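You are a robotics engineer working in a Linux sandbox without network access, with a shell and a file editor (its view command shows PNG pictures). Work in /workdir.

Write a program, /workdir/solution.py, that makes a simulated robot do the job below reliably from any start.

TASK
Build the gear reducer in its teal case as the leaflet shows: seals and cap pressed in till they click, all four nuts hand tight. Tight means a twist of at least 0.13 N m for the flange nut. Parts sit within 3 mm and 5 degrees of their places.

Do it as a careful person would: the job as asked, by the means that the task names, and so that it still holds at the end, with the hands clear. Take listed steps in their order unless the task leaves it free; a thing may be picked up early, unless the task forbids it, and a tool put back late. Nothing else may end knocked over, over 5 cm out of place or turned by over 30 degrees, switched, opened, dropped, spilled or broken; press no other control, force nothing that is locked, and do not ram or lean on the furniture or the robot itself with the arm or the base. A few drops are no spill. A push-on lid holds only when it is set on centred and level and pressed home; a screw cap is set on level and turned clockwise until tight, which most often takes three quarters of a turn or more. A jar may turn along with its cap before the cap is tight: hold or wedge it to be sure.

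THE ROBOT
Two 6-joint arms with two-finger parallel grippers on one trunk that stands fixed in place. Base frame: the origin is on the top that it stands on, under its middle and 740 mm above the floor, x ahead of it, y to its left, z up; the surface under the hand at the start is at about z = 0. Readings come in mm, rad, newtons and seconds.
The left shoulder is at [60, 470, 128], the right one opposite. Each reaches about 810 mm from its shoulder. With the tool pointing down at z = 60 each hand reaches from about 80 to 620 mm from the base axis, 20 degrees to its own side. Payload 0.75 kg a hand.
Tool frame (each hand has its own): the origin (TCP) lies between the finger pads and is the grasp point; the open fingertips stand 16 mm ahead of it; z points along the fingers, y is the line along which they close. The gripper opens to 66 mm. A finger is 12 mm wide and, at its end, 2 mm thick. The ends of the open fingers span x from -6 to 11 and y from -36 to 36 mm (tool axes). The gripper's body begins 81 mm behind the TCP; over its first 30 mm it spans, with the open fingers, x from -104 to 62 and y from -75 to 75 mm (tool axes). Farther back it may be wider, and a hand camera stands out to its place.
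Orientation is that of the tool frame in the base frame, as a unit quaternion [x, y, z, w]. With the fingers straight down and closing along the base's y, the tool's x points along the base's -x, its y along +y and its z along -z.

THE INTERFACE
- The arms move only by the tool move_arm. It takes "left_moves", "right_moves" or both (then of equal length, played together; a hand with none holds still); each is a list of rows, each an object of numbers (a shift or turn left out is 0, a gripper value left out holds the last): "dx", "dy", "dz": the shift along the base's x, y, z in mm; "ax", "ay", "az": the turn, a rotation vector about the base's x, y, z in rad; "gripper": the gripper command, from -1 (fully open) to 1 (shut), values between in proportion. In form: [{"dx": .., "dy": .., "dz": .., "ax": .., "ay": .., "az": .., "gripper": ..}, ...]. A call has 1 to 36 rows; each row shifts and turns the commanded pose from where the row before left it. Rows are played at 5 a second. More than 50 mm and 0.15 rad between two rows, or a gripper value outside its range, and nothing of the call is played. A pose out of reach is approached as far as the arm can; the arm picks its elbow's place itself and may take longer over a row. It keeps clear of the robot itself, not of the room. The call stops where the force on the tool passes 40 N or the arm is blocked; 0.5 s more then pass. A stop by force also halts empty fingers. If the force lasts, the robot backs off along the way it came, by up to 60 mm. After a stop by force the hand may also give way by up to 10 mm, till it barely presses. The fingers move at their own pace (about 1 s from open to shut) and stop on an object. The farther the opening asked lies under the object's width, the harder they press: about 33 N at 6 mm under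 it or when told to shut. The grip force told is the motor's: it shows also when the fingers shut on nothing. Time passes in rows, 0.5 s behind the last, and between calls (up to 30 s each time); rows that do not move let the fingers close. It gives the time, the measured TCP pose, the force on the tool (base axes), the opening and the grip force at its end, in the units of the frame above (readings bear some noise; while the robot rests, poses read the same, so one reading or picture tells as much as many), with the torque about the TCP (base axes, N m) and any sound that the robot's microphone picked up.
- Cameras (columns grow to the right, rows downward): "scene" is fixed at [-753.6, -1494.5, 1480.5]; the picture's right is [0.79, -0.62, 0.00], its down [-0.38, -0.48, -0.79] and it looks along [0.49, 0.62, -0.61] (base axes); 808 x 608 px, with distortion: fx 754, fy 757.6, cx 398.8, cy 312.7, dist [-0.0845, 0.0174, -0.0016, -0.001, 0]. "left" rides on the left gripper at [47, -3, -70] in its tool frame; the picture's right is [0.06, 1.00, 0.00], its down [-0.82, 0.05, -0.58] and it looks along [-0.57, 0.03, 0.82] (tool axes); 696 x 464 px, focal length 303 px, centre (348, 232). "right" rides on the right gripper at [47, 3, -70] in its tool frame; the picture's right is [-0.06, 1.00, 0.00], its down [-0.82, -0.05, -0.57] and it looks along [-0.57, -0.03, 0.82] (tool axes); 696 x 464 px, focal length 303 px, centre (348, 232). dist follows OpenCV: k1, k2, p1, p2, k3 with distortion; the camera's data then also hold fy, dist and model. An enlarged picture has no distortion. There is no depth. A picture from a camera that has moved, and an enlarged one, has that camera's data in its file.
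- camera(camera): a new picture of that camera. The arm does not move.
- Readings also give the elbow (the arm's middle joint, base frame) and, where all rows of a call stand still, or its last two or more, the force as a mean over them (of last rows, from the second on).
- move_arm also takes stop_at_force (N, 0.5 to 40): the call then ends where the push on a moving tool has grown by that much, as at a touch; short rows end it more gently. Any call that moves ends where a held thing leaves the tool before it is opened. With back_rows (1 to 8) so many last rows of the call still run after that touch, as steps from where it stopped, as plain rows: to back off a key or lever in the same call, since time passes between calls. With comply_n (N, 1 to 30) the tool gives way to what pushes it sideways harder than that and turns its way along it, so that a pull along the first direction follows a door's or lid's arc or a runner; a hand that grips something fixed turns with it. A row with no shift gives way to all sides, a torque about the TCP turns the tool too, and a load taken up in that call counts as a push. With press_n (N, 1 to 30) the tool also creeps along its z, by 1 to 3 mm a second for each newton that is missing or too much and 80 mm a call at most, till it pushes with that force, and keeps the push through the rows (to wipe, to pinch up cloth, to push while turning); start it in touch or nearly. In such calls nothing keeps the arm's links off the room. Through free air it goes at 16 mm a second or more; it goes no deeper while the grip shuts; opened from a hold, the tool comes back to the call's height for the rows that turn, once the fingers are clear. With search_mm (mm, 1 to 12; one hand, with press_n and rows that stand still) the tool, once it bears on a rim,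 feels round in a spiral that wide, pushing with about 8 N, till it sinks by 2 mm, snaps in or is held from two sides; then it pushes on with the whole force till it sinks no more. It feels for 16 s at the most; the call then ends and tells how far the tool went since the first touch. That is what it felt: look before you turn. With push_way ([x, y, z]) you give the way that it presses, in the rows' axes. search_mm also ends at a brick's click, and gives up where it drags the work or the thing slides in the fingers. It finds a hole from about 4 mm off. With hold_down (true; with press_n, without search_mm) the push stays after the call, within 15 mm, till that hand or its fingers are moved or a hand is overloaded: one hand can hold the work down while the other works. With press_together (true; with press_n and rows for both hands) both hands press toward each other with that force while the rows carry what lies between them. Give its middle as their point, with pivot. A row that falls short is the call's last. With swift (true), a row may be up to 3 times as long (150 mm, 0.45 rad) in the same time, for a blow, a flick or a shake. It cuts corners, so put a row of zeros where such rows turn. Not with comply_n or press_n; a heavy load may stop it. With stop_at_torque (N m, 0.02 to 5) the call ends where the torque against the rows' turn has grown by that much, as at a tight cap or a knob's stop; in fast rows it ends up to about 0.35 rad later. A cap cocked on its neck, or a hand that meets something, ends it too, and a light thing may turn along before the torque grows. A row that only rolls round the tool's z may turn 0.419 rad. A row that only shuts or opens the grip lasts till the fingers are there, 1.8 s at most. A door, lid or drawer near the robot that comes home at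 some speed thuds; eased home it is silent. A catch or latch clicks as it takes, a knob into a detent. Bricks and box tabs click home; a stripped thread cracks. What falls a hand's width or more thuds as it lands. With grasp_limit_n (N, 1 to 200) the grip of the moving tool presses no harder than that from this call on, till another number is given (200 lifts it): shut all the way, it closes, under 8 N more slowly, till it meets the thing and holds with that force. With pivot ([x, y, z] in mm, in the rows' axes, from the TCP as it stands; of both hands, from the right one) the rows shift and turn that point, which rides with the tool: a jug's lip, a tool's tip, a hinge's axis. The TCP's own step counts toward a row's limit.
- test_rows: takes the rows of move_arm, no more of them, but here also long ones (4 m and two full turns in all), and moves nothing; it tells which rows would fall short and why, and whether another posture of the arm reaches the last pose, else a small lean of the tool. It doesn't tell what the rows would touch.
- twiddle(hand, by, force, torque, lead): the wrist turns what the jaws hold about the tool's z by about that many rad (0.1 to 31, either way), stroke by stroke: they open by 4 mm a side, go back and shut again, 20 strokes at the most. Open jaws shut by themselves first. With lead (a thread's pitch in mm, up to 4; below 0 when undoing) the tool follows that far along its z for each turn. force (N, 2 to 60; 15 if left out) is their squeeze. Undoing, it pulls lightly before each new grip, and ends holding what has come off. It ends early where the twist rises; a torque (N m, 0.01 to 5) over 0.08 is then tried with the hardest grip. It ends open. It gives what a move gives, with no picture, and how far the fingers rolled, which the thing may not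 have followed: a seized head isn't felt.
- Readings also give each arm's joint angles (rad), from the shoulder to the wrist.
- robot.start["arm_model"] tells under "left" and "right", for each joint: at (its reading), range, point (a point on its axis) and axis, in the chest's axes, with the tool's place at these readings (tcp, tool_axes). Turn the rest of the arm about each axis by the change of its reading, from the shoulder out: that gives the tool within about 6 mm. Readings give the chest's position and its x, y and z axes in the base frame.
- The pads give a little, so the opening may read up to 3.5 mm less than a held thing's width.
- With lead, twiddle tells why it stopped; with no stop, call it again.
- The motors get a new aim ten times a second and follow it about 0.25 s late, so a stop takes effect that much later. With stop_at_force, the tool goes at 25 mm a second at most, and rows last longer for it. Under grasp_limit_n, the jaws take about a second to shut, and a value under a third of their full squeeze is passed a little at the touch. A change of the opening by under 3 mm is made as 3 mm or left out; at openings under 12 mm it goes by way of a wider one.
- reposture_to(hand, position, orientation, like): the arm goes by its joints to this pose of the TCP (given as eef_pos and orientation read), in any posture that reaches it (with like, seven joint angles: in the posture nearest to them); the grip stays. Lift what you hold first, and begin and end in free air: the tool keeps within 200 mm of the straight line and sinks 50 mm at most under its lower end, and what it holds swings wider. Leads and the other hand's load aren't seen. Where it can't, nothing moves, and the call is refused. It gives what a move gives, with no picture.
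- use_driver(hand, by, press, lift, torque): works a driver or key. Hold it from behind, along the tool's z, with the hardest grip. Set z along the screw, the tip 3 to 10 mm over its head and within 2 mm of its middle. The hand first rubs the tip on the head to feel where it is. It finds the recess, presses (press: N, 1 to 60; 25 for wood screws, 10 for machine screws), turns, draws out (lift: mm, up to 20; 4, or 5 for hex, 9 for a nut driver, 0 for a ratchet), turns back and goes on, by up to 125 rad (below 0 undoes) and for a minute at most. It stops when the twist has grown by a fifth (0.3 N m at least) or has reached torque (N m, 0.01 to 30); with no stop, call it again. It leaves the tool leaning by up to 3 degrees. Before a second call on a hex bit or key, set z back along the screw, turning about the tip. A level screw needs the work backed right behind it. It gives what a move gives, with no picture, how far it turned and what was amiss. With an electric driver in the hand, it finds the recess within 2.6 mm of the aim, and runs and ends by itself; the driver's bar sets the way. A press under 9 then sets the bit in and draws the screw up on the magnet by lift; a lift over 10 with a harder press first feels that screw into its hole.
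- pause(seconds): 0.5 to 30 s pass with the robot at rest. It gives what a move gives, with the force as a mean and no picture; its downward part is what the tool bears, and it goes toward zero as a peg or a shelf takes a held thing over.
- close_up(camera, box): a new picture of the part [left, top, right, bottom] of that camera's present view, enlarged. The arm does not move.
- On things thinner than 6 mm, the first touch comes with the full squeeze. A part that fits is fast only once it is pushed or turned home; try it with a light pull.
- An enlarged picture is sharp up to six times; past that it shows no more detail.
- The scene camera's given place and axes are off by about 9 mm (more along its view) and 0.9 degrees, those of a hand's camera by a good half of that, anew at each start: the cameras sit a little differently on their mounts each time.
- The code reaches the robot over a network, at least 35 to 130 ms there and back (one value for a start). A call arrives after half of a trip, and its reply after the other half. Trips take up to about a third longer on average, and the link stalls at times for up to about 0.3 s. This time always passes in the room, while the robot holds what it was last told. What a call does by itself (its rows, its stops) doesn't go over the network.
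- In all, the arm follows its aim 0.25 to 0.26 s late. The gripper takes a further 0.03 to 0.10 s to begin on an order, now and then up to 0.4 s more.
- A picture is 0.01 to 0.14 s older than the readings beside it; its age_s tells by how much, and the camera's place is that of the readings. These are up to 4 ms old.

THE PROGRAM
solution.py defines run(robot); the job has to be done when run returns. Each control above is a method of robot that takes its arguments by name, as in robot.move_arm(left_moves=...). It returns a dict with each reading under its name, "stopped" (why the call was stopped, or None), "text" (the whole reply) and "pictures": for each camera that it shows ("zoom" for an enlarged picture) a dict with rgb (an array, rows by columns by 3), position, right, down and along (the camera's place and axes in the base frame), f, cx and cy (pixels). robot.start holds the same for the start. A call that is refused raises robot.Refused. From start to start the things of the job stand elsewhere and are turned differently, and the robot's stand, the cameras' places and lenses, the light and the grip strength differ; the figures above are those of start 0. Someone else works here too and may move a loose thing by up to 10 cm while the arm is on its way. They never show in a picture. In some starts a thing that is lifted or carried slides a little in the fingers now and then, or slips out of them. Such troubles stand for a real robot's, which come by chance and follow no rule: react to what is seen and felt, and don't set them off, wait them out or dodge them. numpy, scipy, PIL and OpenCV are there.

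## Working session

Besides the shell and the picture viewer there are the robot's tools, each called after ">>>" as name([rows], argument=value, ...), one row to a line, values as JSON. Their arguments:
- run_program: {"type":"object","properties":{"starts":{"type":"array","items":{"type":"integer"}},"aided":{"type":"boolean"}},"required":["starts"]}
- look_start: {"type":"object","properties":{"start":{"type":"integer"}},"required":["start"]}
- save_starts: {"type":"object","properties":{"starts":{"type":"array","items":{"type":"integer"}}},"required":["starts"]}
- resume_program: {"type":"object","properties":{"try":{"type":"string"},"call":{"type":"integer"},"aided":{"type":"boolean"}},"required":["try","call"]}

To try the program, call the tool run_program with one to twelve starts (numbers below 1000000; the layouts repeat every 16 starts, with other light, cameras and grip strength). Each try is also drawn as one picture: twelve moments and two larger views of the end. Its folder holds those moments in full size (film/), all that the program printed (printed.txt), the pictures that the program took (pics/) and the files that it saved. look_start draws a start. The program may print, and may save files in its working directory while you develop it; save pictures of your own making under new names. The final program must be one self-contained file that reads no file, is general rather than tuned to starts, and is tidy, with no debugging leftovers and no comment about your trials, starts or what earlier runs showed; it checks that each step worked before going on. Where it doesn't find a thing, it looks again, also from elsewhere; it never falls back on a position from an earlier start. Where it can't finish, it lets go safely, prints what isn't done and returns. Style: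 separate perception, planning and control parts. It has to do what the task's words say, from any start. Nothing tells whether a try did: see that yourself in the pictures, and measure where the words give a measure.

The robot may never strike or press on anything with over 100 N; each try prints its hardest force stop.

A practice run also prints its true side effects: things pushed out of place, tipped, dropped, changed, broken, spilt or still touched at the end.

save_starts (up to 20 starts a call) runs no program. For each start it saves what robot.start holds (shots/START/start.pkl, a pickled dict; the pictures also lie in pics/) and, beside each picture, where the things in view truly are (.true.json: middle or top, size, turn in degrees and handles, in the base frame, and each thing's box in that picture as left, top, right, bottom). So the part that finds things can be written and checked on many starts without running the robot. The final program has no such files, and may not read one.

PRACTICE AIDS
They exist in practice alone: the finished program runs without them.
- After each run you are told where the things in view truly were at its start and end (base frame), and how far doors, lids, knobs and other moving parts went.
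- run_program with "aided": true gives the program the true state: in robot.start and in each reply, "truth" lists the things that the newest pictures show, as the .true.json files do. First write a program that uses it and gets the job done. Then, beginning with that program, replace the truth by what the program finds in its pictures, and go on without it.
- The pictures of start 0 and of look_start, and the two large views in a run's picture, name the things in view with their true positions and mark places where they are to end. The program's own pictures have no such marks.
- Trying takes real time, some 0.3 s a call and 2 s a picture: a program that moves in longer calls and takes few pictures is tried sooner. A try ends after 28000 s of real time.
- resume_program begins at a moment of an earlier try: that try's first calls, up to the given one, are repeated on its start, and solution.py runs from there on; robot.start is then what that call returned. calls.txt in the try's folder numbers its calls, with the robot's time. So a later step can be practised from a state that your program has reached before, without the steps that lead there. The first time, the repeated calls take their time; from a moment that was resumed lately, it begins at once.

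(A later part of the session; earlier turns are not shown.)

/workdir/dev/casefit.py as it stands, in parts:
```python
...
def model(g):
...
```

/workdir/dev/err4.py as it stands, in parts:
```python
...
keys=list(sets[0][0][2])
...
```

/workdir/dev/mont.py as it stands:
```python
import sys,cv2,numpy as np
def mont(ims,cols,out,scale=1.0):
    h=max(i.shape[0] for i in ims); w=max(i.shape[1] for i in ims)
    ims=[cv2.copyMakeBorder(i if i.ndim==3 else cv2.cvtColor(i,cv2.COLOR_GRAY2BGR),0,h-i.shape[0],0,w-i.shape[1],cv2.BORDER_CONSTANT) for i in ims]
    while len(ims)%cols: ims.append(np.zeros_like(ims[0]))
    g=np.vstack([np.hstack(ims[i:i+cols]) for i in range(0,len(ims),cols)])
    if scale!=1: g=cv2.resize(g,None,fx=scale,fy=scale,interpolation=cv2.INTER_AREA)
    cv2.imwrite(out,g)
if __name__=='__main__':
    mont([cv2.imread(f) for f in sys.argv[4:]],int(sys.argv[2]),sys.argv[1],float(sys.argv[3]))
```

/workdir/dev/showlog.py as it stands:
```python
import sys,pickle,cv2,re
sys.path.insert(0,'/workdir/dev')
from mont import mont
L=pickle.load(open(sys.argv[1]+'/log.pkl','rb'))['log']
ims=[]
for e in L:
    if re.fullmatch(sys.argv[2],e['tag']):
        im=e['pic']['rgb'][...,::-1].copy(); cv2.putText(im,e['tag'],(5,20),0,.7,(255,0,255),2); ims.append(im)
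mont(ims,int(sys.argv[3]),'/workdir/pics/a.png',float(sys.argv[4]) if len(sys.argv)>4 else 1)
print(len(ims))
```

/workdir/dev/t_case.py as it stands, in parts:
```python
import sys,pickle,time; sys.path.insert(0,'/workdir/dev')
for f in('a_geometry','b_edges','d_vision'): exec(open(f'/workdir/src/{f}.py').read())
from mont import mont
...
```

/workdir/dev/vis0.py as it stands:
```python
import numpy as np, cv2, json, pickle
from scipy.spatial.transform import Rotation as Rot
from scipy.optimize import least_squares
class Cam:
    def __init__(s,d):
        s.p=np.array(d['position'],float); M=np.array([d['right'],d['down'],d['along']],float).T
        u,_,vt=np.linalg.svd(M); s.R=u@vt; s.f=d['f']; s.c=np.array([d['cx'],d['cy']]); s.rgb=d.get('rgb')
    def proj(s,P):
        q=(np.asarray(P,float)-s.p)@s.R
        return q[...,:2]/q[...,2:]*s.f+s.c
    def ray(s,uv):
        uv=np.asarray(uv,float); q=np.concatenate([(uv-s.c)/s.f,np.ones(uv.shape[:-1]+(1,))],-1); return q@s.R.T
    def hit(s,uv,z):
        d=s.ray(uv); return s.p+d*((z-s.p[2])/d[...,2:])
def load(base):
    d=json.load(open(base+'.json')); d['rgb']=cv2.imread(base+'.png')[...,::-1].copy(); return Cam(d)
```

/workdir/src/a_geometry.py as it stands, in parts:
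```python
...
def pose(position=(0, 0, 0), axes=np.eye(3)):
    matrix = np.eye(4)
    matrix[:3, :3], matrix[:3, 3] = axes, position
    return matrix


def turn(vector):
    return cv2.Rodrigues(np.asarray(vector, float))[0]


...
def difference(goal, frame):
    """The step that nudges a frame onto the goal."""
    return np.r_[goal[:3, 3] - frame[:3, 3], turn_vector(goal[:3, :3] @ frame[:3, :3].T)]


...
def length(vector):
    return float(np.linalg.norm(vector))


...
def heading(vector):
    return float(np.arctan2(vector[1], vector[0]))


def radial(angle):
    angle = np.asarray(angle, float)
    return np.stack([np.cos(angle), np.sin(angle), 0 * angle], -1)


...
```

View /workdir/pics/a.png

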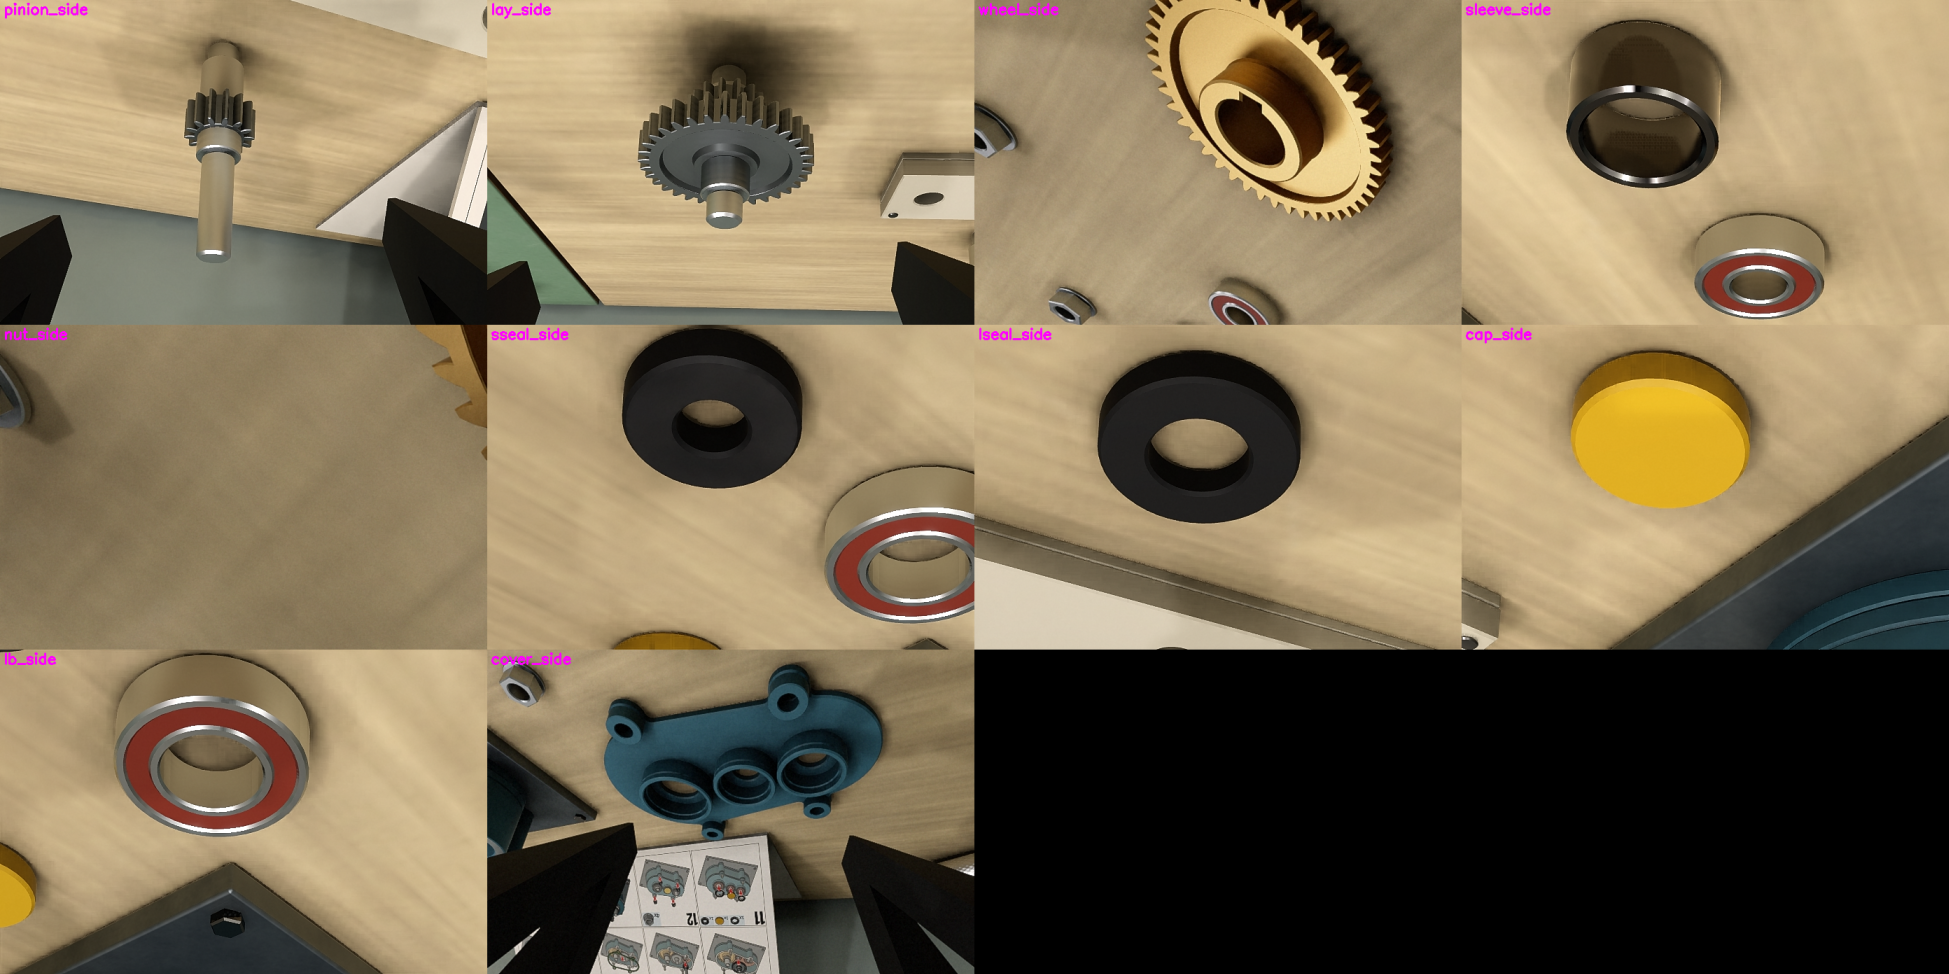

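View /workdir/start0/pics/000_scene.png

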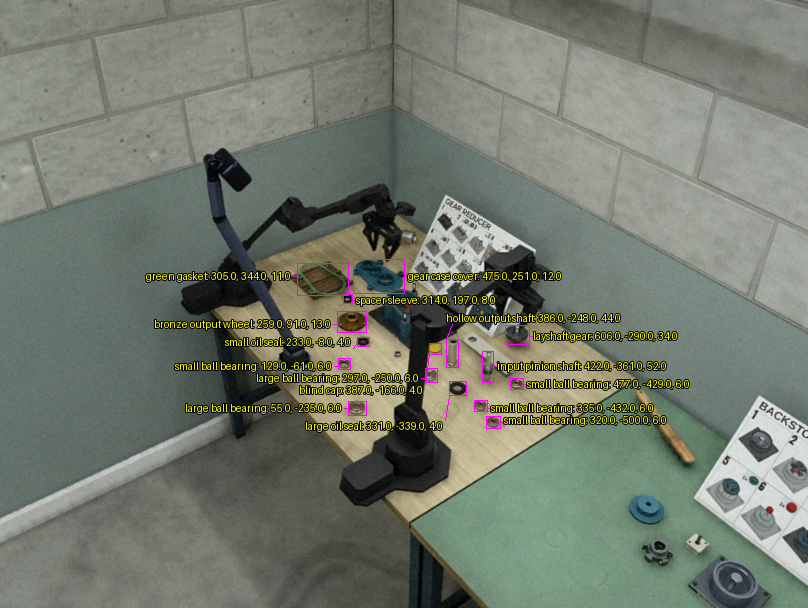

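```bash
cd /workdir; python3 dev/showlog.py runs/006_start1 '.*_top' 4 0.7; python3 dev/mont.py pics/b.png 3 0.8 runs/002_start1/pics/00[2-7]_zoom.png; python3 dev/mont.py pics/c.png 3 0.8 runs/002_start1/pics/008_zoom.png runs/002_start1/pics/009_zoom.png runs/002_start1/pics/010_zoom.png
```

```text
13
```

View /workdir/pics/a.png

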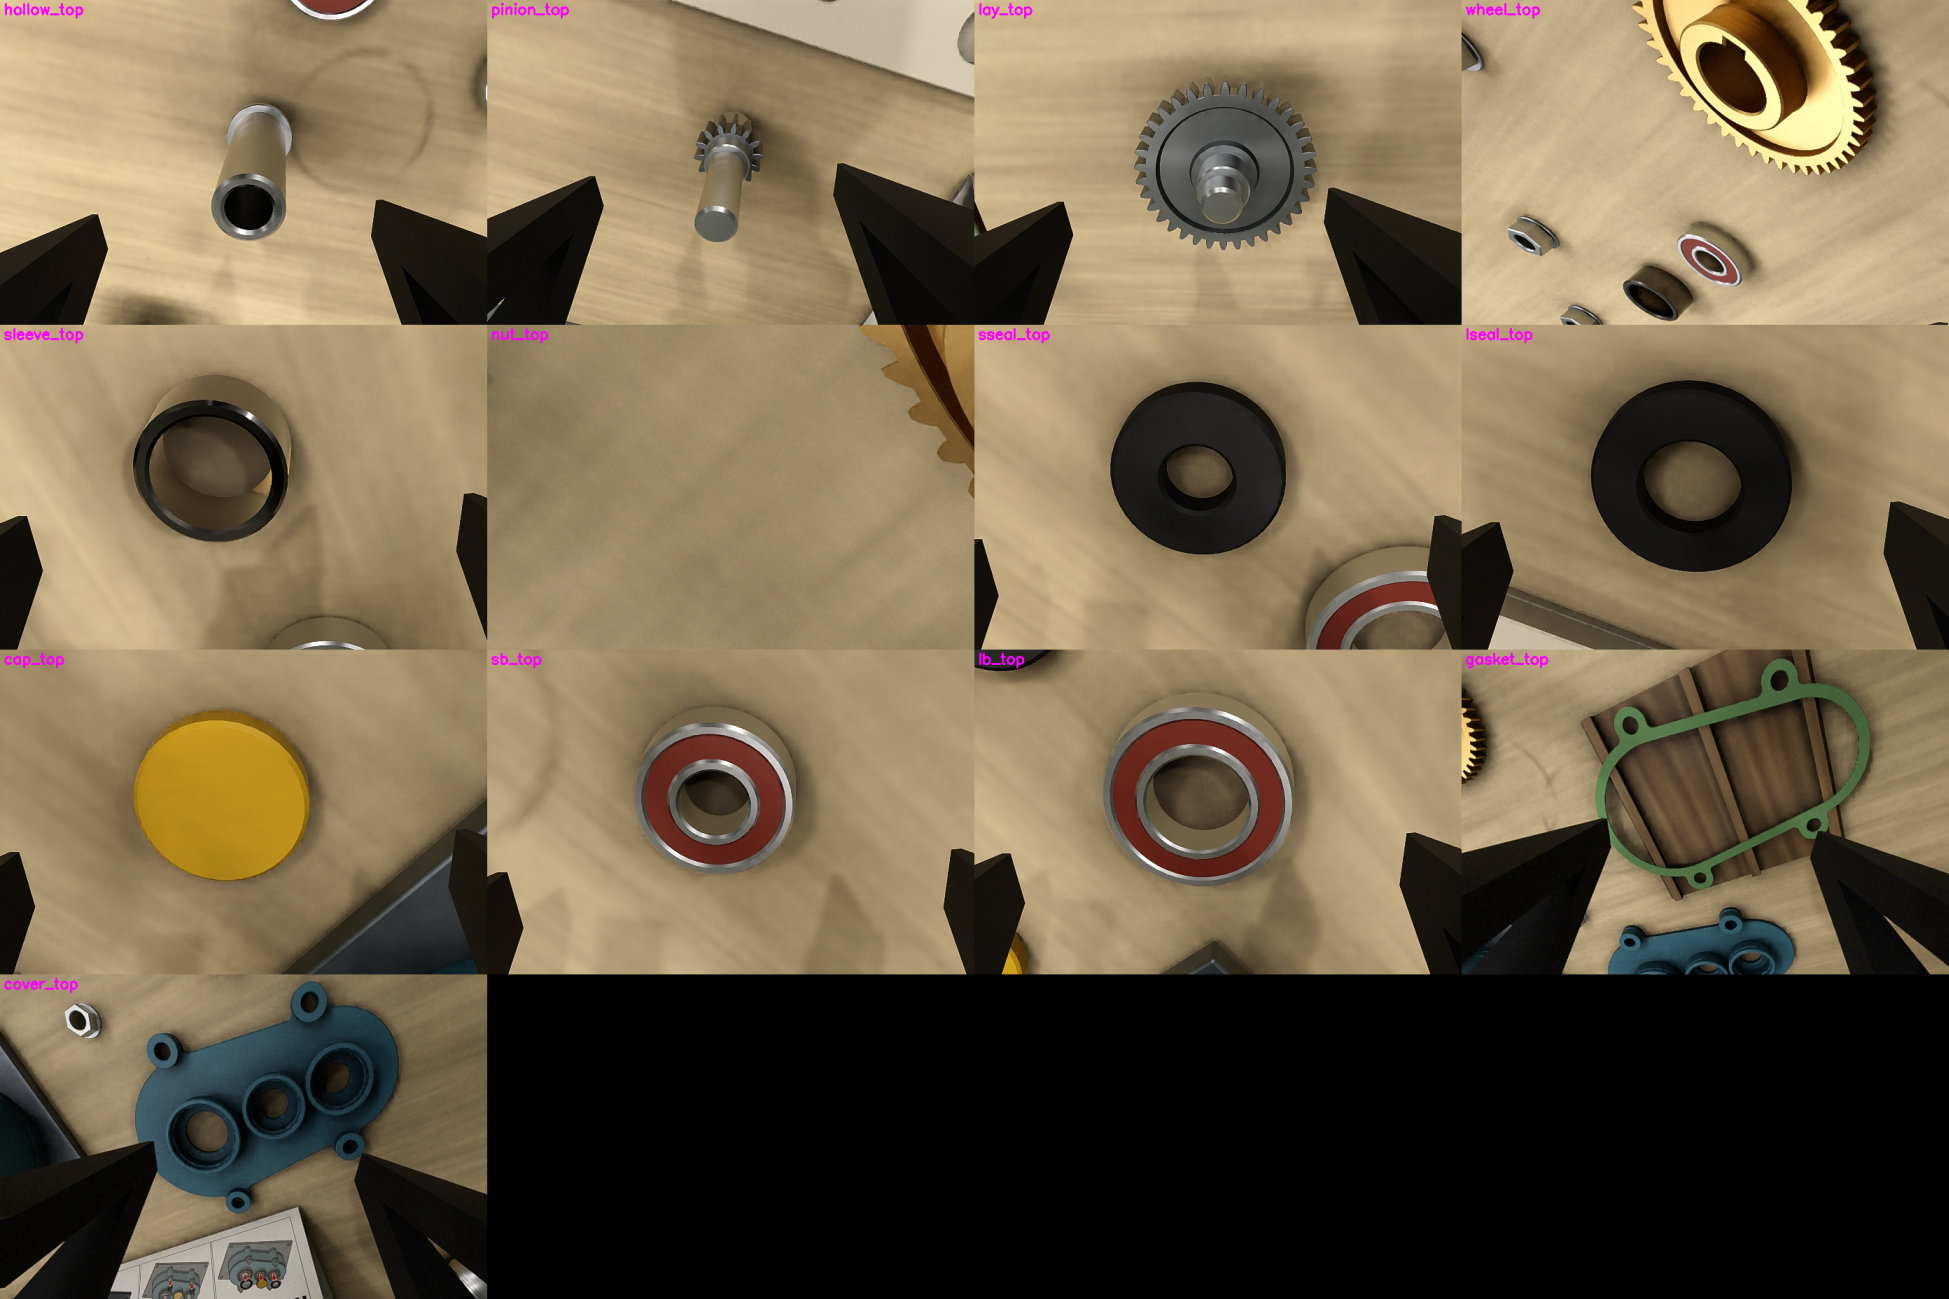

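View /workdir/pics/b.png

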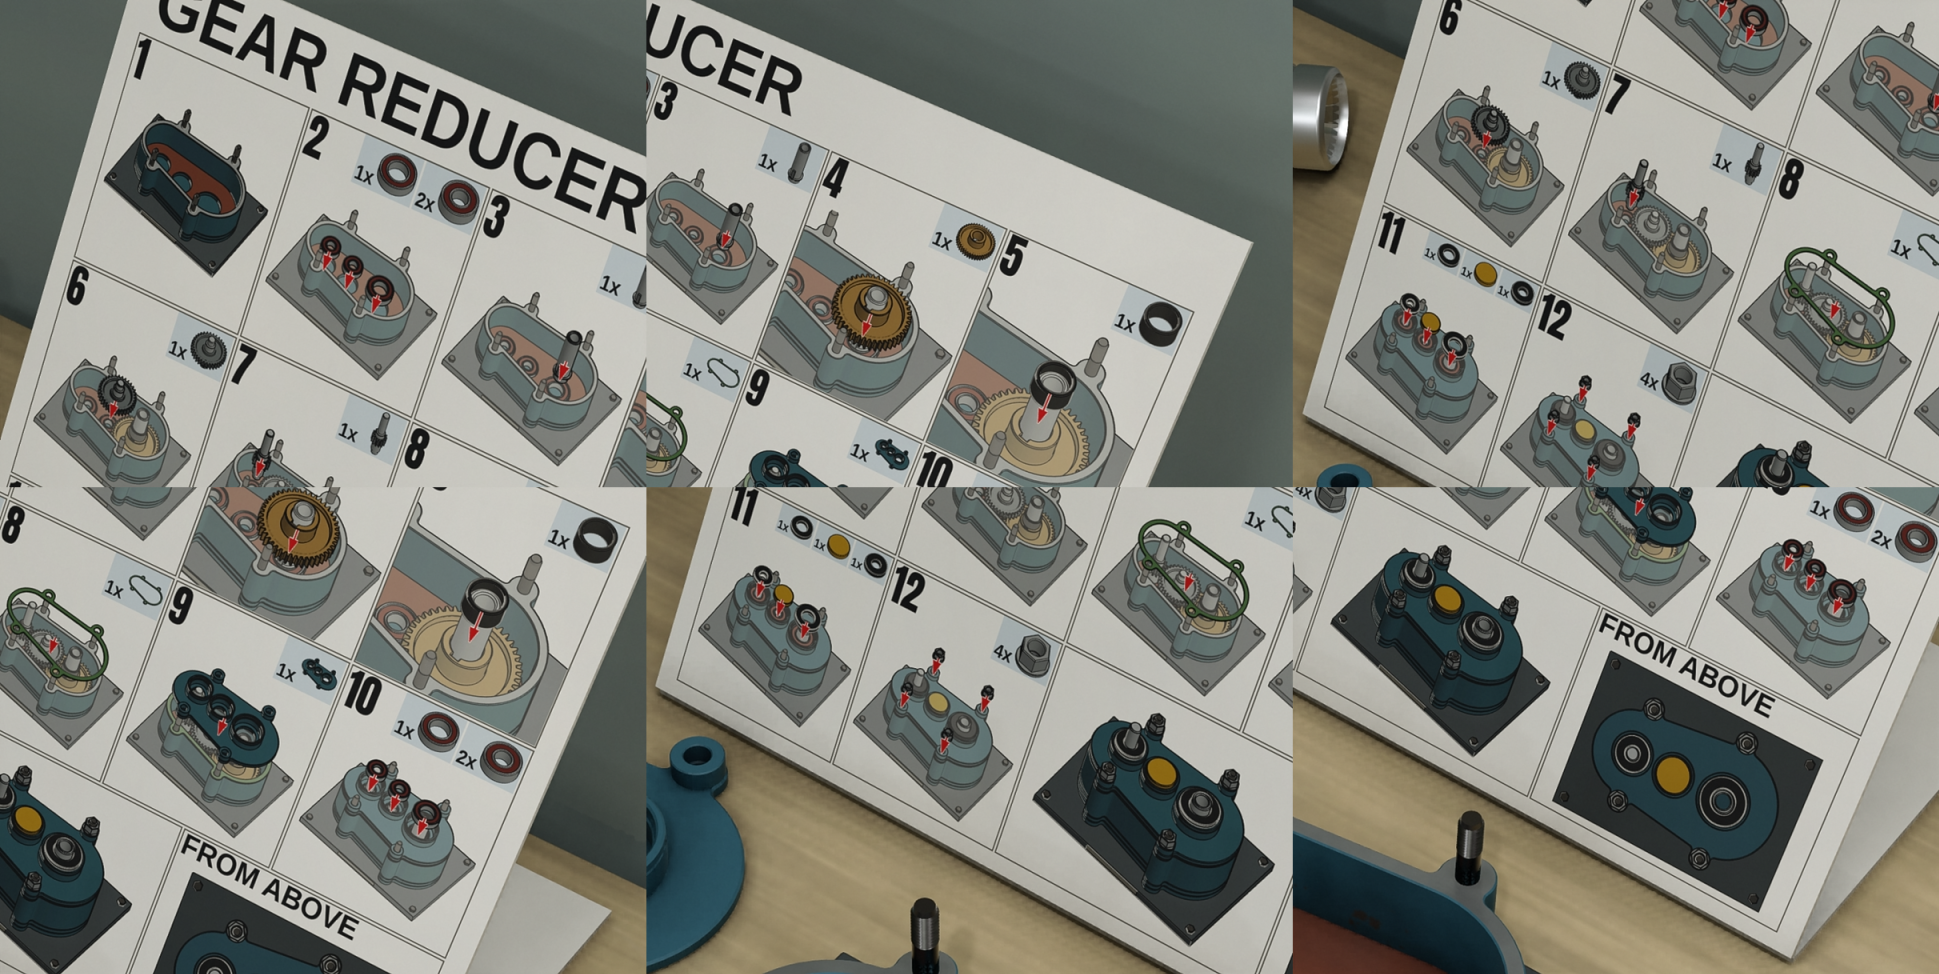

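View /workdir/pics/c.png

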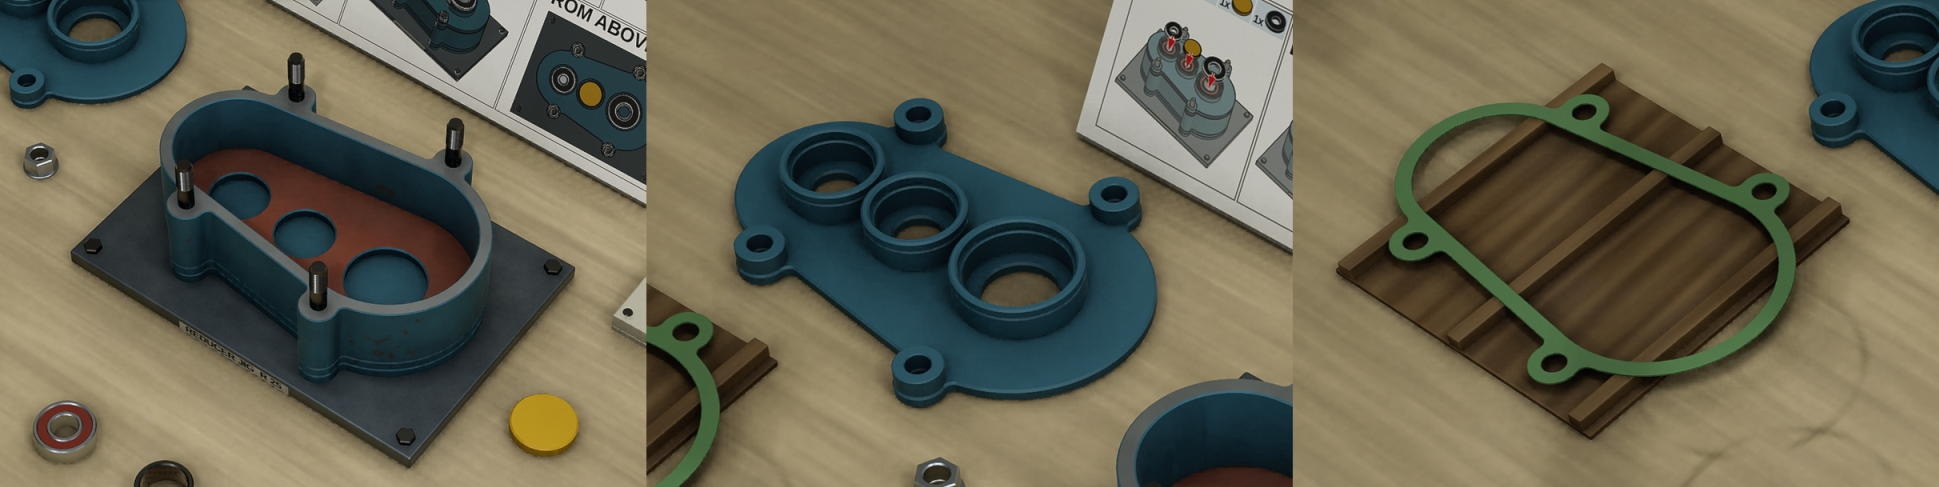

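```bash
cd /workdir; cat dev/err4.py; python3 -c "
import pickle,json
s=pickle.load(open('shots/0/start.pkl','rb'))
print(json.dumps(s['arm_model']['right']))
print(s.keys())
"; nproc; free -m; python3 -c "import numpy,scipy,cv2,sys;print(numpy.__version__,scipy.__version__,cv2.__version__,sys.version)"
```

```text
import sys; sys.path.insert(0,'/workdir/dev')
from t_case import *
from scipy.optimize import minimize
out=pickle.load(open('dev/err3.pkl','rb')); J=[0,1,3,4,5,6]
def axes(m,q):
    F=pose((0,0,128)); A=[];P=[]
    for j,qq in zip(J,q):
        a=unit(m['axis'][j]); p=np.array(m['point'][j]); A.append(F[:3,:3]@a); P.append(carry(F,p)); R=turn(a*(qq-m['at'][j])); F=F@pose(p-R@p,R)
    return np.array(A),np.array(P)
sets=[]
for st in out:
  for h in('right','left'):
    rows=[]
    for o in out[st]:
        if o['h']!=h or o['share']<.4 : continue
        q=np.array(o['r'][h+'_joint angles'])[J]; A,P=axes(o['model'][h],q); tcp=np.array(o['r'][h+'_eef_pos']); Rt=Rotation.from_quat(o['r'][h+'_orientation']).as_matrix()
        dR=o['cam'][:3,:3]@o['read'][:3,:3].T; y=np.r_[o['cam'][:3,3]+dR@(tcp-o['read'][:3,3])-tcp,turn_vector(dR)]
        M=moved_origin(tcp-o['O']); C=M@np.linalg.inv(o['info']+np.linalg.inv(spread(30,10)))@M.T
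        full=np.c_[np.cross(A,tcp-P),A].T; B={}
        for j in range(6): B[f'J{j}']=full[:,j:j+1]*rad(1)
        for j in range(6): B[f'R{j}']=np.r_[0,0,0,A[j]][:,None]*rad(1)
        B['T']=np.eye(6)[:,:3]; B['W']=np.eye(6)[:,3:]*rad(1); B['cam']=np.r_[dR@Rt,np.zeros((3,3))]; B['camr']=np.r_[np.zeros((3,3)),Rt]*rad(1)
        for j in(1,2):
            lev=np.cross(A[j],(tcp+2*P[4])/3-P[j])[2]/400; B[f'S{j}']=full[:,j:j+1]*lev*rad(1)
        for j in(3,4): B[f'S{j}']=full[:,j:j+1]*np.cross(A[j],tcp-P[j])[2]/200*rad(1)
        for j in range(6): B[f'G{j}']=full[:,j:j+1]*(q[j]-[1,.4,1.2,0,1.5,0][j])*rad(1)
        B['lin']=np.r_[np.kron(np.eye(3),(tcp-[330,0,170])[None]/300),np.zeros((3,9))]
        B['linr']=np.r_[np.zeros((3,9)),np.kron(np.eye(3),(tcp-[330,0,170])[None]/300)]*rad(1)
        rows.append((y,C,B,full))
    sets.append(rows)
keys=list(sets[0][0][2])
from scipy.linalg import block_diag as bd
pre=[]
for rows in sets:
    y=np.concatenate([r[0] for r in rows]); Ks=[]
    for k in keys: b=np.vstack([r[2][k] for r in rows]); Ks.append(b@b.T)
    Ks+=[bd(*[r[1] for r in rows]),bd(*[np.diag([1,1,1,0,0,0.])]*len(rows)),bd(*[np.diag([0,0,0,1,1,1.])*rad(1)**2]*len(rows))]+[bd(*[np.outer(r[3][:,j],r[3][:,j])*rad(1)**2 for r in rows]) for j in range(6)]
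    pre.append((y,np.array(Ks)))
names=keys+['meas','wp','wr']+[f'b{j}' for j in range(6)]
def nll(x):
    t=0;g=0;v=np.exp(2*x)
    for y,Ks in pre:
        K=np.tensordot(v,Ks,1); Ki=np.linalg.inv(K); a=Ki@y; t+=.5*y@a+.5*np.linalg.slogdet(K)[1]; g=g+v*np.einsum('kij,ij->k',Ks,Ki-np.outer(a,a))
    return t,g
r=minimize(nll,np.full(len(names),-.5),jac=True,bounds=[(-5,3)]*len(names)); print(r.fun,{n:round(float(s),2) for n,s in zip(names,np.exp(r.x))})
v=np.exp(2*r.x)
for (y,Ks),rows in zip(pre,sets):
    K=np.tensordot(v,Ks,1); Ki=np.linalg.inv(K); a=Ki@y; loo=np.array([np.linalg.solve(Ki[6*i:6*i+6,6*i:6*i+6],a[6*i:6*i+6]) for i in range(len(y)//6)])
    print(len(loo),np.median(abs(loo),0)*[1,1,1,57,57,57],{k:(v[i]*np.vstack([r[2][k] for r in rows]).T@a).round(1).tolist() for i,k in enumerate(keys) if v[i]>.3 and k[0] in 'JRcST'})
{"at": [0.13247, 0.06615, 0.0, 1.39801, -0.00192, 1.68965, 0.13282], "range": [[-3.05433, 3.05433], [-1.81514, 1.22173], [0.0, 0.0], [0.03491, 3.10669], [-3.05433, 3.05433], [-1.8326, 2.19911], [-3.05433, 3.05433]], "point": [[60.0, -470.0, -48.0], [60.0, -470.0, 0.0], [60.0, -470.0, 0.0], [138.5, -459.5, 295.4], [335.7, -433.3, 316.7], [434.2, -420.1, 327.4], [433.0, -420.5, 222.7]], "axis": [[0.0, 0.0, 1.0], [-0.1321, 0.9912, 0.0], [0.0, 0.0, 0.0], [-0.1321, 0.9912, 0.0], [0.9856, 0.1313, 0.1065], [-0.1319, 0.9913, -0.002], [-0.0117, -0.0036, -0.9999]], "slides": [false, false, false, false, false, false, false], "tcp": [432.0, -420.8, 127.7], "tool_axes": [[-0.9999, 0.0015, 0.0109], [0.0014, 1.0, -0.0036], [-0.0109, -0.0036, -0.9999]]}
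dict_keys(['stopped', 'text', 'clock', 'left_eef_pos', 'left_orientation', 'left_wrist_force', 'left_torque', 'left_gripper_width', 'left_gripper_force', 'left_joint angles', 'left_elbow', 'right_eef_pos', 'right_orientation', 'right_wrist_force', 'right_torque', 'right_gripper_width', 'right_gripper_force', 'right_joint angles', 'right_elbow', 'chest position', 'chest axes', 'pictures', 'arm_model'])
2
               total        used        free      shared  buff/cache   available
Mem:            3984         247        3810          13         100        3736
Swap:              0           0           0
2.3.5 1.16.1 4.12.0 3.13.15 (main, Aug  5 2026, 12:25:43) [GCC 15.3.0]
```

```bash
cd /workdir; time python3 dev/err4.py
```

```text
-1255.137853624754 {'J0': 0.76, 'J1': 0.32, 'J2': 0.27, 'J3': 2.46, 'J4': 1.68, 'J5': 0.06, 'R0': 0.01, 'R1': 0.01, 'R2': 0.01, 'R3': 0.01, 'R4': 0.01, 'R5': 1.29, 'T': 3.73, 'W': 0.23, 'cam': 4.68, 'camr': 0.2, 'S1': 0.01, 'S2': 0.01, 'S3': 0.01, 'S4': 0.01, 'G0': 0.01, 'G1': 0.01, 'G2': 0.01, 'G3': 0.01, 'G4': 0.01, 'G5': 0.01, 'lin': 1.17, 'linr': 0.08, 'meas': 0.75, 'wp': 0.01, 'wr': 0.01, 'b0': 0.02, 'b1': 0.01, 'b2': 0.01, 'b3': 0.02, 'b4': 0.02, 'b5': 0.01}
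16 [0.42 0.35 0.53 0.1  0.15 0.05] {'J0': [1.1], 'J3': [-3.6], 'J4': [-3.1], 'R5': [-0.4], 'T': [-4.3, 3.8, -0.4], 'cam': [8.2, 3.9, -6.2]}
16 [0.35 0.51 0.58 0.13 0.07 0.1 ] {'J0': [-1.2], 'J3': [3.7], 'J4': [0.0], 'R5': [0.2], 'T': [5.9, 3.1, -1.0], 'cam': [0.5, -1.6, -3.5]}
10 [0.74 0.41 0.35 0.22 0.22 0.07] {'J0': [0.3], 'J3': [-1.3], 'J4': [-0.3], 'R5': [-2.2], 'T': [3.3, 2.5, 1.3], 'cam': [-4.2, 2.1, 9.9]}
15 [0.16 0.23 0.52 0.12 0.08 0.09] {'J0': [0.0], 'J3': [-0.2], 'J4': [1.9], 'R5': [1.3], 'T': [8.8, 0.3, -2.2], 'cam': [2.9, -1.2, -9.4]}
16 [0.39 0.42 0.3  0.11 0.14 0.08] {'J0': [-0.3], 'J3': [0.7], 'J4': [-1.9], 'R5': [-1.6], 'T': [-0.7, 0.7, 1.8], 'cam': [-2.2, 1.1, -4.8]}
14 [0.15 0.55 0.51 0.1  0.05 0.06] {'J0': [0.7], 'J3': [-2.6], 'J4': [0.2], 'R5': [0.6], 'T': [6.2, -2.6, -0.7], 'cam': [3.2, 0.8, -0.6]}
real	0m0.966s
user	0m1.317s
sys	0m0.109s
```

```bash
cd /workdir; cat > src/c_arm.py <<'EOF'

# ======================================================================================
# GEOMETRY: the arm
# ======================================================================================

JOINTS = [0, 1, 3, 4, 5, 6]


class Kinematics:
    """An arm's joints: waist, shoulder, elbow, forearm roll, wrist pitch and wrist roll."""

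    def __init__(self, model, chest):
        points, angles = np.array(model["point"]) + chest, model["at"]
        self.shoulder, elbow, wrist = points[1], points[3], points[5]
        upper = elbow - self.shoulder
        self.upper, self.fore, self.hand = length(upper), length(wrist - elbow), length(model["tcp"] + chest - wrist)
        self.crook = np.arctan2(upper @ radial(angles[0]), upper[2]) - angles[1]
        self.low, self.high = np.array(model["range"])[JOINTS].T

    def chain(self, q):
        """The tool's pose, each joint's axis and a point on each axis."""
        waist = turn(q[0] * Z)
        forearm = waist @ turn((q[1] + q[2]) * Y)
        rolled = forearm @ turn(q[3] * Z)
        tool = rolled @ turn(q[4] * Y) @ turn(q[5] * Z)
        elbow = self.shoulder + self.upper * waist @ [np.sin(q[1] + self.crook), 0, np.cos(q[1] + self.crook)]
        wrist = elbow + self.fore * forearm[:, 2]
        axes = np.array([Z, waist[:, 1], waist[:, 1], forearm[:, 2], rolled[:, 1], tool[:, 2]])
        points = np.array([self.shoulder, self.shoulder, elbow, wrist, wrist, wrist])
        return pose(wrist + self.hand * tool[:, 2], tool), axes, points

    def tool(self, q):
        return self.chain(q)[0]

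    def jacobian(self, q):
        tool, axes, points = self.chain(q)
        return np.c_[np.cross(axes, tool[:3, 3] - points), axes].T

    def stretch(self, tool):
        """How much of the arm's length a pose leaves unused."""
        return self.upper + self.fore - length(tool[:3, 3] - self.hand * tool[:3, 2] - self.shoulder)

    def solve(self, tool):
        """Joint angles for a pose, elbow up. A pose too far away gives the arm at full stretch."""
        way = tool[:3, 3] - self.hand * tool[:3, 2] - self.shoulder
        span = min(length(way), self.upper + self.fore - 0.01)
        slope = np.arctan2(np.hypot(way[0], way[1]), way[2])
        upper = slope - np.arccos((span ** 2 + self.upper ** 2 - self.fore ** 2) / (2 * span * self.upper))
        fore = slope + np.arccos((span ** 2 + self.fore ** 2 - self.upper ** 2) / (2 * span * self.fore))
        rest = (turn(heading(way) * Z) @ turn(fore * Y)).T @ tool[:3, :3]
        return np.array([heading(way), upper - self.crook, fore - upper + self.crook, heading(rest[:, 2]),
                         np.arccos(np.clip(rest[2, 2], -1, 1)), np.arctan2(rest[2, 1], -rest[2, 0])])
EOF
mv src/d_vision.py src/e_vision.py
cat > dev/build.sh <<'EOF'
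#!/bin/bash
# usage: build.sh [extra files appended]
cd /workdir
cat src/*.py "$@" > solution.py
python3 -m py_compile solution.py && wc -l solution.py
EOF
chmod +x dev/build.sh; sed -i "s/'d_vision'/'e_vision'/" dev/t_case.py
cat > dev/exp_play.py <<'EOF'

import pickle
def run(robot):
    r=robot.start; log=[]
    rng=np.random.default_rng(0)
    K={h:Kinematics(r['arm_model'][h],np.array(r['chest position'])) for h in('left','right')}
    rd=lambda h:pose(r[h+'_eef_pos'],Rotation.from_quat(r[h+'_orientation']).as_matrix())
    cmd={h:rd(h) for h in K}
    def go(goals,hold=0,n=None,tag=''):
        nonlocal r
        ds={h:difference(g,cmd[h]) for h,g in goals.items()}
        n=n or int(max(max(np.ceil(length(d[:3])/48),np.ceil(length(d[3:])/.14),1) for d in ds.values()))
        r=robot.move_arm(**{h+'_moves':[dict(zip(('dx','dy','dz','ax','ay','az'),map(float,d/n)))]*n+[{'dz':0}]*hold for h,d in ds.items()})
        cmd.update(goals)
        if r['stopped']: print(r['stopped'])
        log.append(dict(tag=tag,cmd=dict(cmd),r={k:v for k,v in r.items() if k!='pictures'}))
    for P in ({'right':[400,-150,200],'left':[330,150,200]},{'right':[500,-150,170],'left':[480,150,170]},{'right':[250,-300,170],'left':[250,200,170]}):
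        G={h:pose(P[h],turn(Z*(.7 if h=='right' else -.7))@TOOL_DOWN) for h in K}
        go(G,tag='far'); go(G,tag='wait'); go(G,hold=10,tag='wait')
        q={h:K[h].solve(G[h]) for h in K}
        for s in [-.02,0,.02,.016,.012,.008,.004,0,-.004,-.008,-.012,-.016,-.02,-.016,-.012,-.008,-.004,0,.004,.008,.012]:
            go({h:K[h].tool(q[h]+s*np.array([1,1,-1.5,2,2,2])) for h in K},tag='ramp')
        for k in range(8):
            go({h:K[h].tool(q[h]+rng.normal(size=6)*.02) for h in K},tag='rand')
    pickle.dump(dict(log=log,model=robot.start['arm_model'],chest=robot.start['chest position']),open('log.pkl','wb'))
EOF
dev/build.sh dev/exp_play.py; cat > /tmp/t.py <<'EOF'
exec(open('/workdir/solution.py').read())
s=pickle.load(open('/workdir/shots/3/start.pkl','rb'))
for h in('left','right'):
    k=Kinematics(s['arm_model'][h],np.array(s['chest position'])); q=np.array(s[h+'_joint angles'])[JOINTS]
    T=pose(s[h+'_eef_pos'],Rotation.from_quat(s[h+'_orientation']).as_matrix())
    print(difference(T,k.tool(q)),k.solve(T)-q,k.upper,k.fore,k.hand,k.crook,k.solve(k.tool(q+.5))-q)
EOF
python3 /tmp/t.py
```

```text
473 solution.py
[ 1.66335941e+02 -5.50350962e+02 -4.77073819e+01  2.76090042e-02
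  8.06318566e-04 -4.10473312e-03] [-2.17145527e+00  1.25844752e+00 -1.25930646e+00 -5.67612375e-04
  1.56702190e-03 -2.16765721e+00] 305.90045766556153 299.9980166601106 199.8238474256764 -1.0606495562954161 [0.5 0.5 0.5 0.5 0.5 0.5]
[ 0.05665334 -0.06922056 -0.37589536  0.00078572  0.00086516 -0.00158611] [-0.0007513   0.0004202   0.00079995  0.00090839 -0.00045076  0.0010215 ] 305.9093166283106 299.92980845524505 199.80703190828896 0.19611901963997025 [0.5 0.5 0.5 0.5 0.5 0.5]
```

>>> run_program(starts=[1,3], aided=true)

```text
start 1: the program ran to its end; ended at 85 s after 96 calls; force stops 0; side effects: none; picture: runs/008_start1/film.png
truly, at the start (base frame, mm): small ball bearing middle [218.0, -321.0, 6.0], turned -48.0 degrees; small ball bearing middle [91.0, -186.0, 6.0], turned 10.0 degrees; large ball bearing middle [189.0, -414.0, 6.0], turned -106.0 degrees; small ball bearing middle [231.0, 17.0, 6.0], turned -39.0 degrees; small ball bearing middle [77.0, -124.0, 6.0], turned -49.0 degrees; large ball bearing middle [297.0, -187.0, 6.0], turned 86.0 degrees; input pinion shaft middle [577.0, -307.0, 52.0], turned 108.0 degrees; layshaft gear middle [415.0, -478.0, 34.0], turned 163.0 degrees; bronze output wheel middle [181.0, 151.0, 13.0], turned -154.0 degrees; spacer sleeve middle [231.0, -53.0, 8.0], turned -171.0 degrees; green gasket middle [305.0, 344.0, 11.0], turned -90.0 degrees; gear case cover middle [475.0, 251.0, 12.0], turned -90.0 degrees; small oil seal middle [299.0, -252.0, 4.0], turned -109.0 degrees; blind cap middle [393.0, -191.0, 4.0], turned 27.0 degrees; large oil seal middle [417.0, -311.0, 4.0], turned 18.0 degrees; flange nut middle [107.0, 3.0, 6.0], turned 139.0 degrees
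truly, at the end (base frame, mm): small ball bearing middle [218.0, -321.0, 6.0], turned -48.0 degrees; small ball bearing middle [91.0, -186.0, 6.0], turned 10.0 degrees; large ball bearing middle [189.0, -414.0, 6.0], turned -106.0 degrees; small ball bearing middle [231.0, 17.0, 6.0], turned -39.0 degrees; small ball bearing middle [77.0, -124.0, 6.0], turned -49.0 degrees; large ball bearing middle [297.0, -187.0, 6.0], turned 86.0 degrees; input pinion shaft middle [577.0, -307.0, 52.0], turned 108.0 degrees; layshaft gear middle [415.0, -478.0, 34.0], turned 163.0 degrees; bronze output wheel middle [181.0, 151.0, 13.0], turned -154.0 degrees; spacer sleeve middle [231.0, -53.0, 8.0], turned -171.0 degrees; green gasket middle [305.0, 344.0, 11.0], turned -90.0 degrees; gear case cover middle [475.0, 251.0, 12.0], turned -90.0 degrees; small oil seal middle [299.0, -252.0, 4.0], turned -109.0 degrees; blind cap middle [393.0, -191.0, 4.0], turned 27.0 degrees; large oil seal middle [417.0, -311.0, 4.0], turned 18.0 degrees; flange nut middle [107.0, 3.0, 6.0], turned 139.0 degrees

start 3: the program ran to its end; ended at 88 s after 96 calls; force stops 0; side effects: none; picture: runs/008_start3/film.png
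truly, at the start (base frame, mm): small ball bearing middle [328.0, -431.0, 6.0], turned 147.0 degrees; small ball bearing middle [115.0, -114.0, 6.0], turned -51.0 degrees; large ball bearing middle [47.0, -289.0, 6.0], turned 162.0 degrees; small ball bearing middle [517.0, 2.0, 6.0], turned 107.0 degrees; small ball bearing middle [341.0, -357.0, 6.0], turned 142.0 degrees; large ball bearing middle [221.0, -136.0, 6.0], turned -152.0 degrees; hollow output shaft middle [313.0, -121.0, 44.0], turned -135.0 degrees; input pinion shaft middle [250.0, -347.0, 52.0], turned -72.0 degrees; layshaft gear middle [564.0, -378.0, 27.0], turned -90.0 degrees; bronze output wheel middle [173.0, 72.0, 13.0], turned -171.0 degrees; spacer sleeve middle [406.0, -180.0, 8.0], turned 13.0 degrees; green gasket middle [305.0, 344.0, 11.0], turned -90.0 degrees; gear case cover middle [475.0, 251.0, 12.0], turned -90.0 degrees; small oil seal middle [287.0, -207.0, 4.0], turned -83.0 degrees; blind cap middle [507.0, -468.0, 4.0], turned 171.0 degrees; large oil seal middle [409.0, -448.0, 4.0], turned 58.0 degrees
truly, at the end (base frame, mm): small ball bearing middle [328.0, -431.0, 6.0], turned 147.0 degrees; small ball bearing middle [115.0, -114.0, 6.0], turned -51.0 degrees; large ball bearing middle [47.0, -289.0, 6.0], turned 162.0 degrees; small ball bearing middle [517.0, 2.0, 6.0], turned 107.0 degrees; small ball bearing middle [341.0, -357.0, 6.0], turned 142.0 degrees; large ball bearing middle [221.0, -136.0, 6.0], turned -152.0 degrees; hollow output shaft middle [313.0, -121.0, 44.0], turned -135.0 degrees; input pinion shaft middle [250.0, -347.0, 52.0], turned -72.0 degrees; layshaft gear middle [564.0, -378.0, 27.0], turned -90.0 degrees; bronze output wheel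 middle [173.0, 72.0, 13.0], turned -171.0 degrees; spacer sleeve middle [406.0, -180.0, 8.0], turned 13.0 degrees; green gasket middle [305.0, 344.0, 11.0], turned -90.0 degrees; gear case cover middle [475.0, 251.0, 12.0], turned -90.0 degrees; small oil seal middle [287.0, -207.0, 4.0], turned -83.0 degrees; blind cap middle [507.0, -468.0, 4.0], turned 171.0 degrees; large oil seal middle [409.0, -448.0, 4.0], turned 58.0 degrees
```

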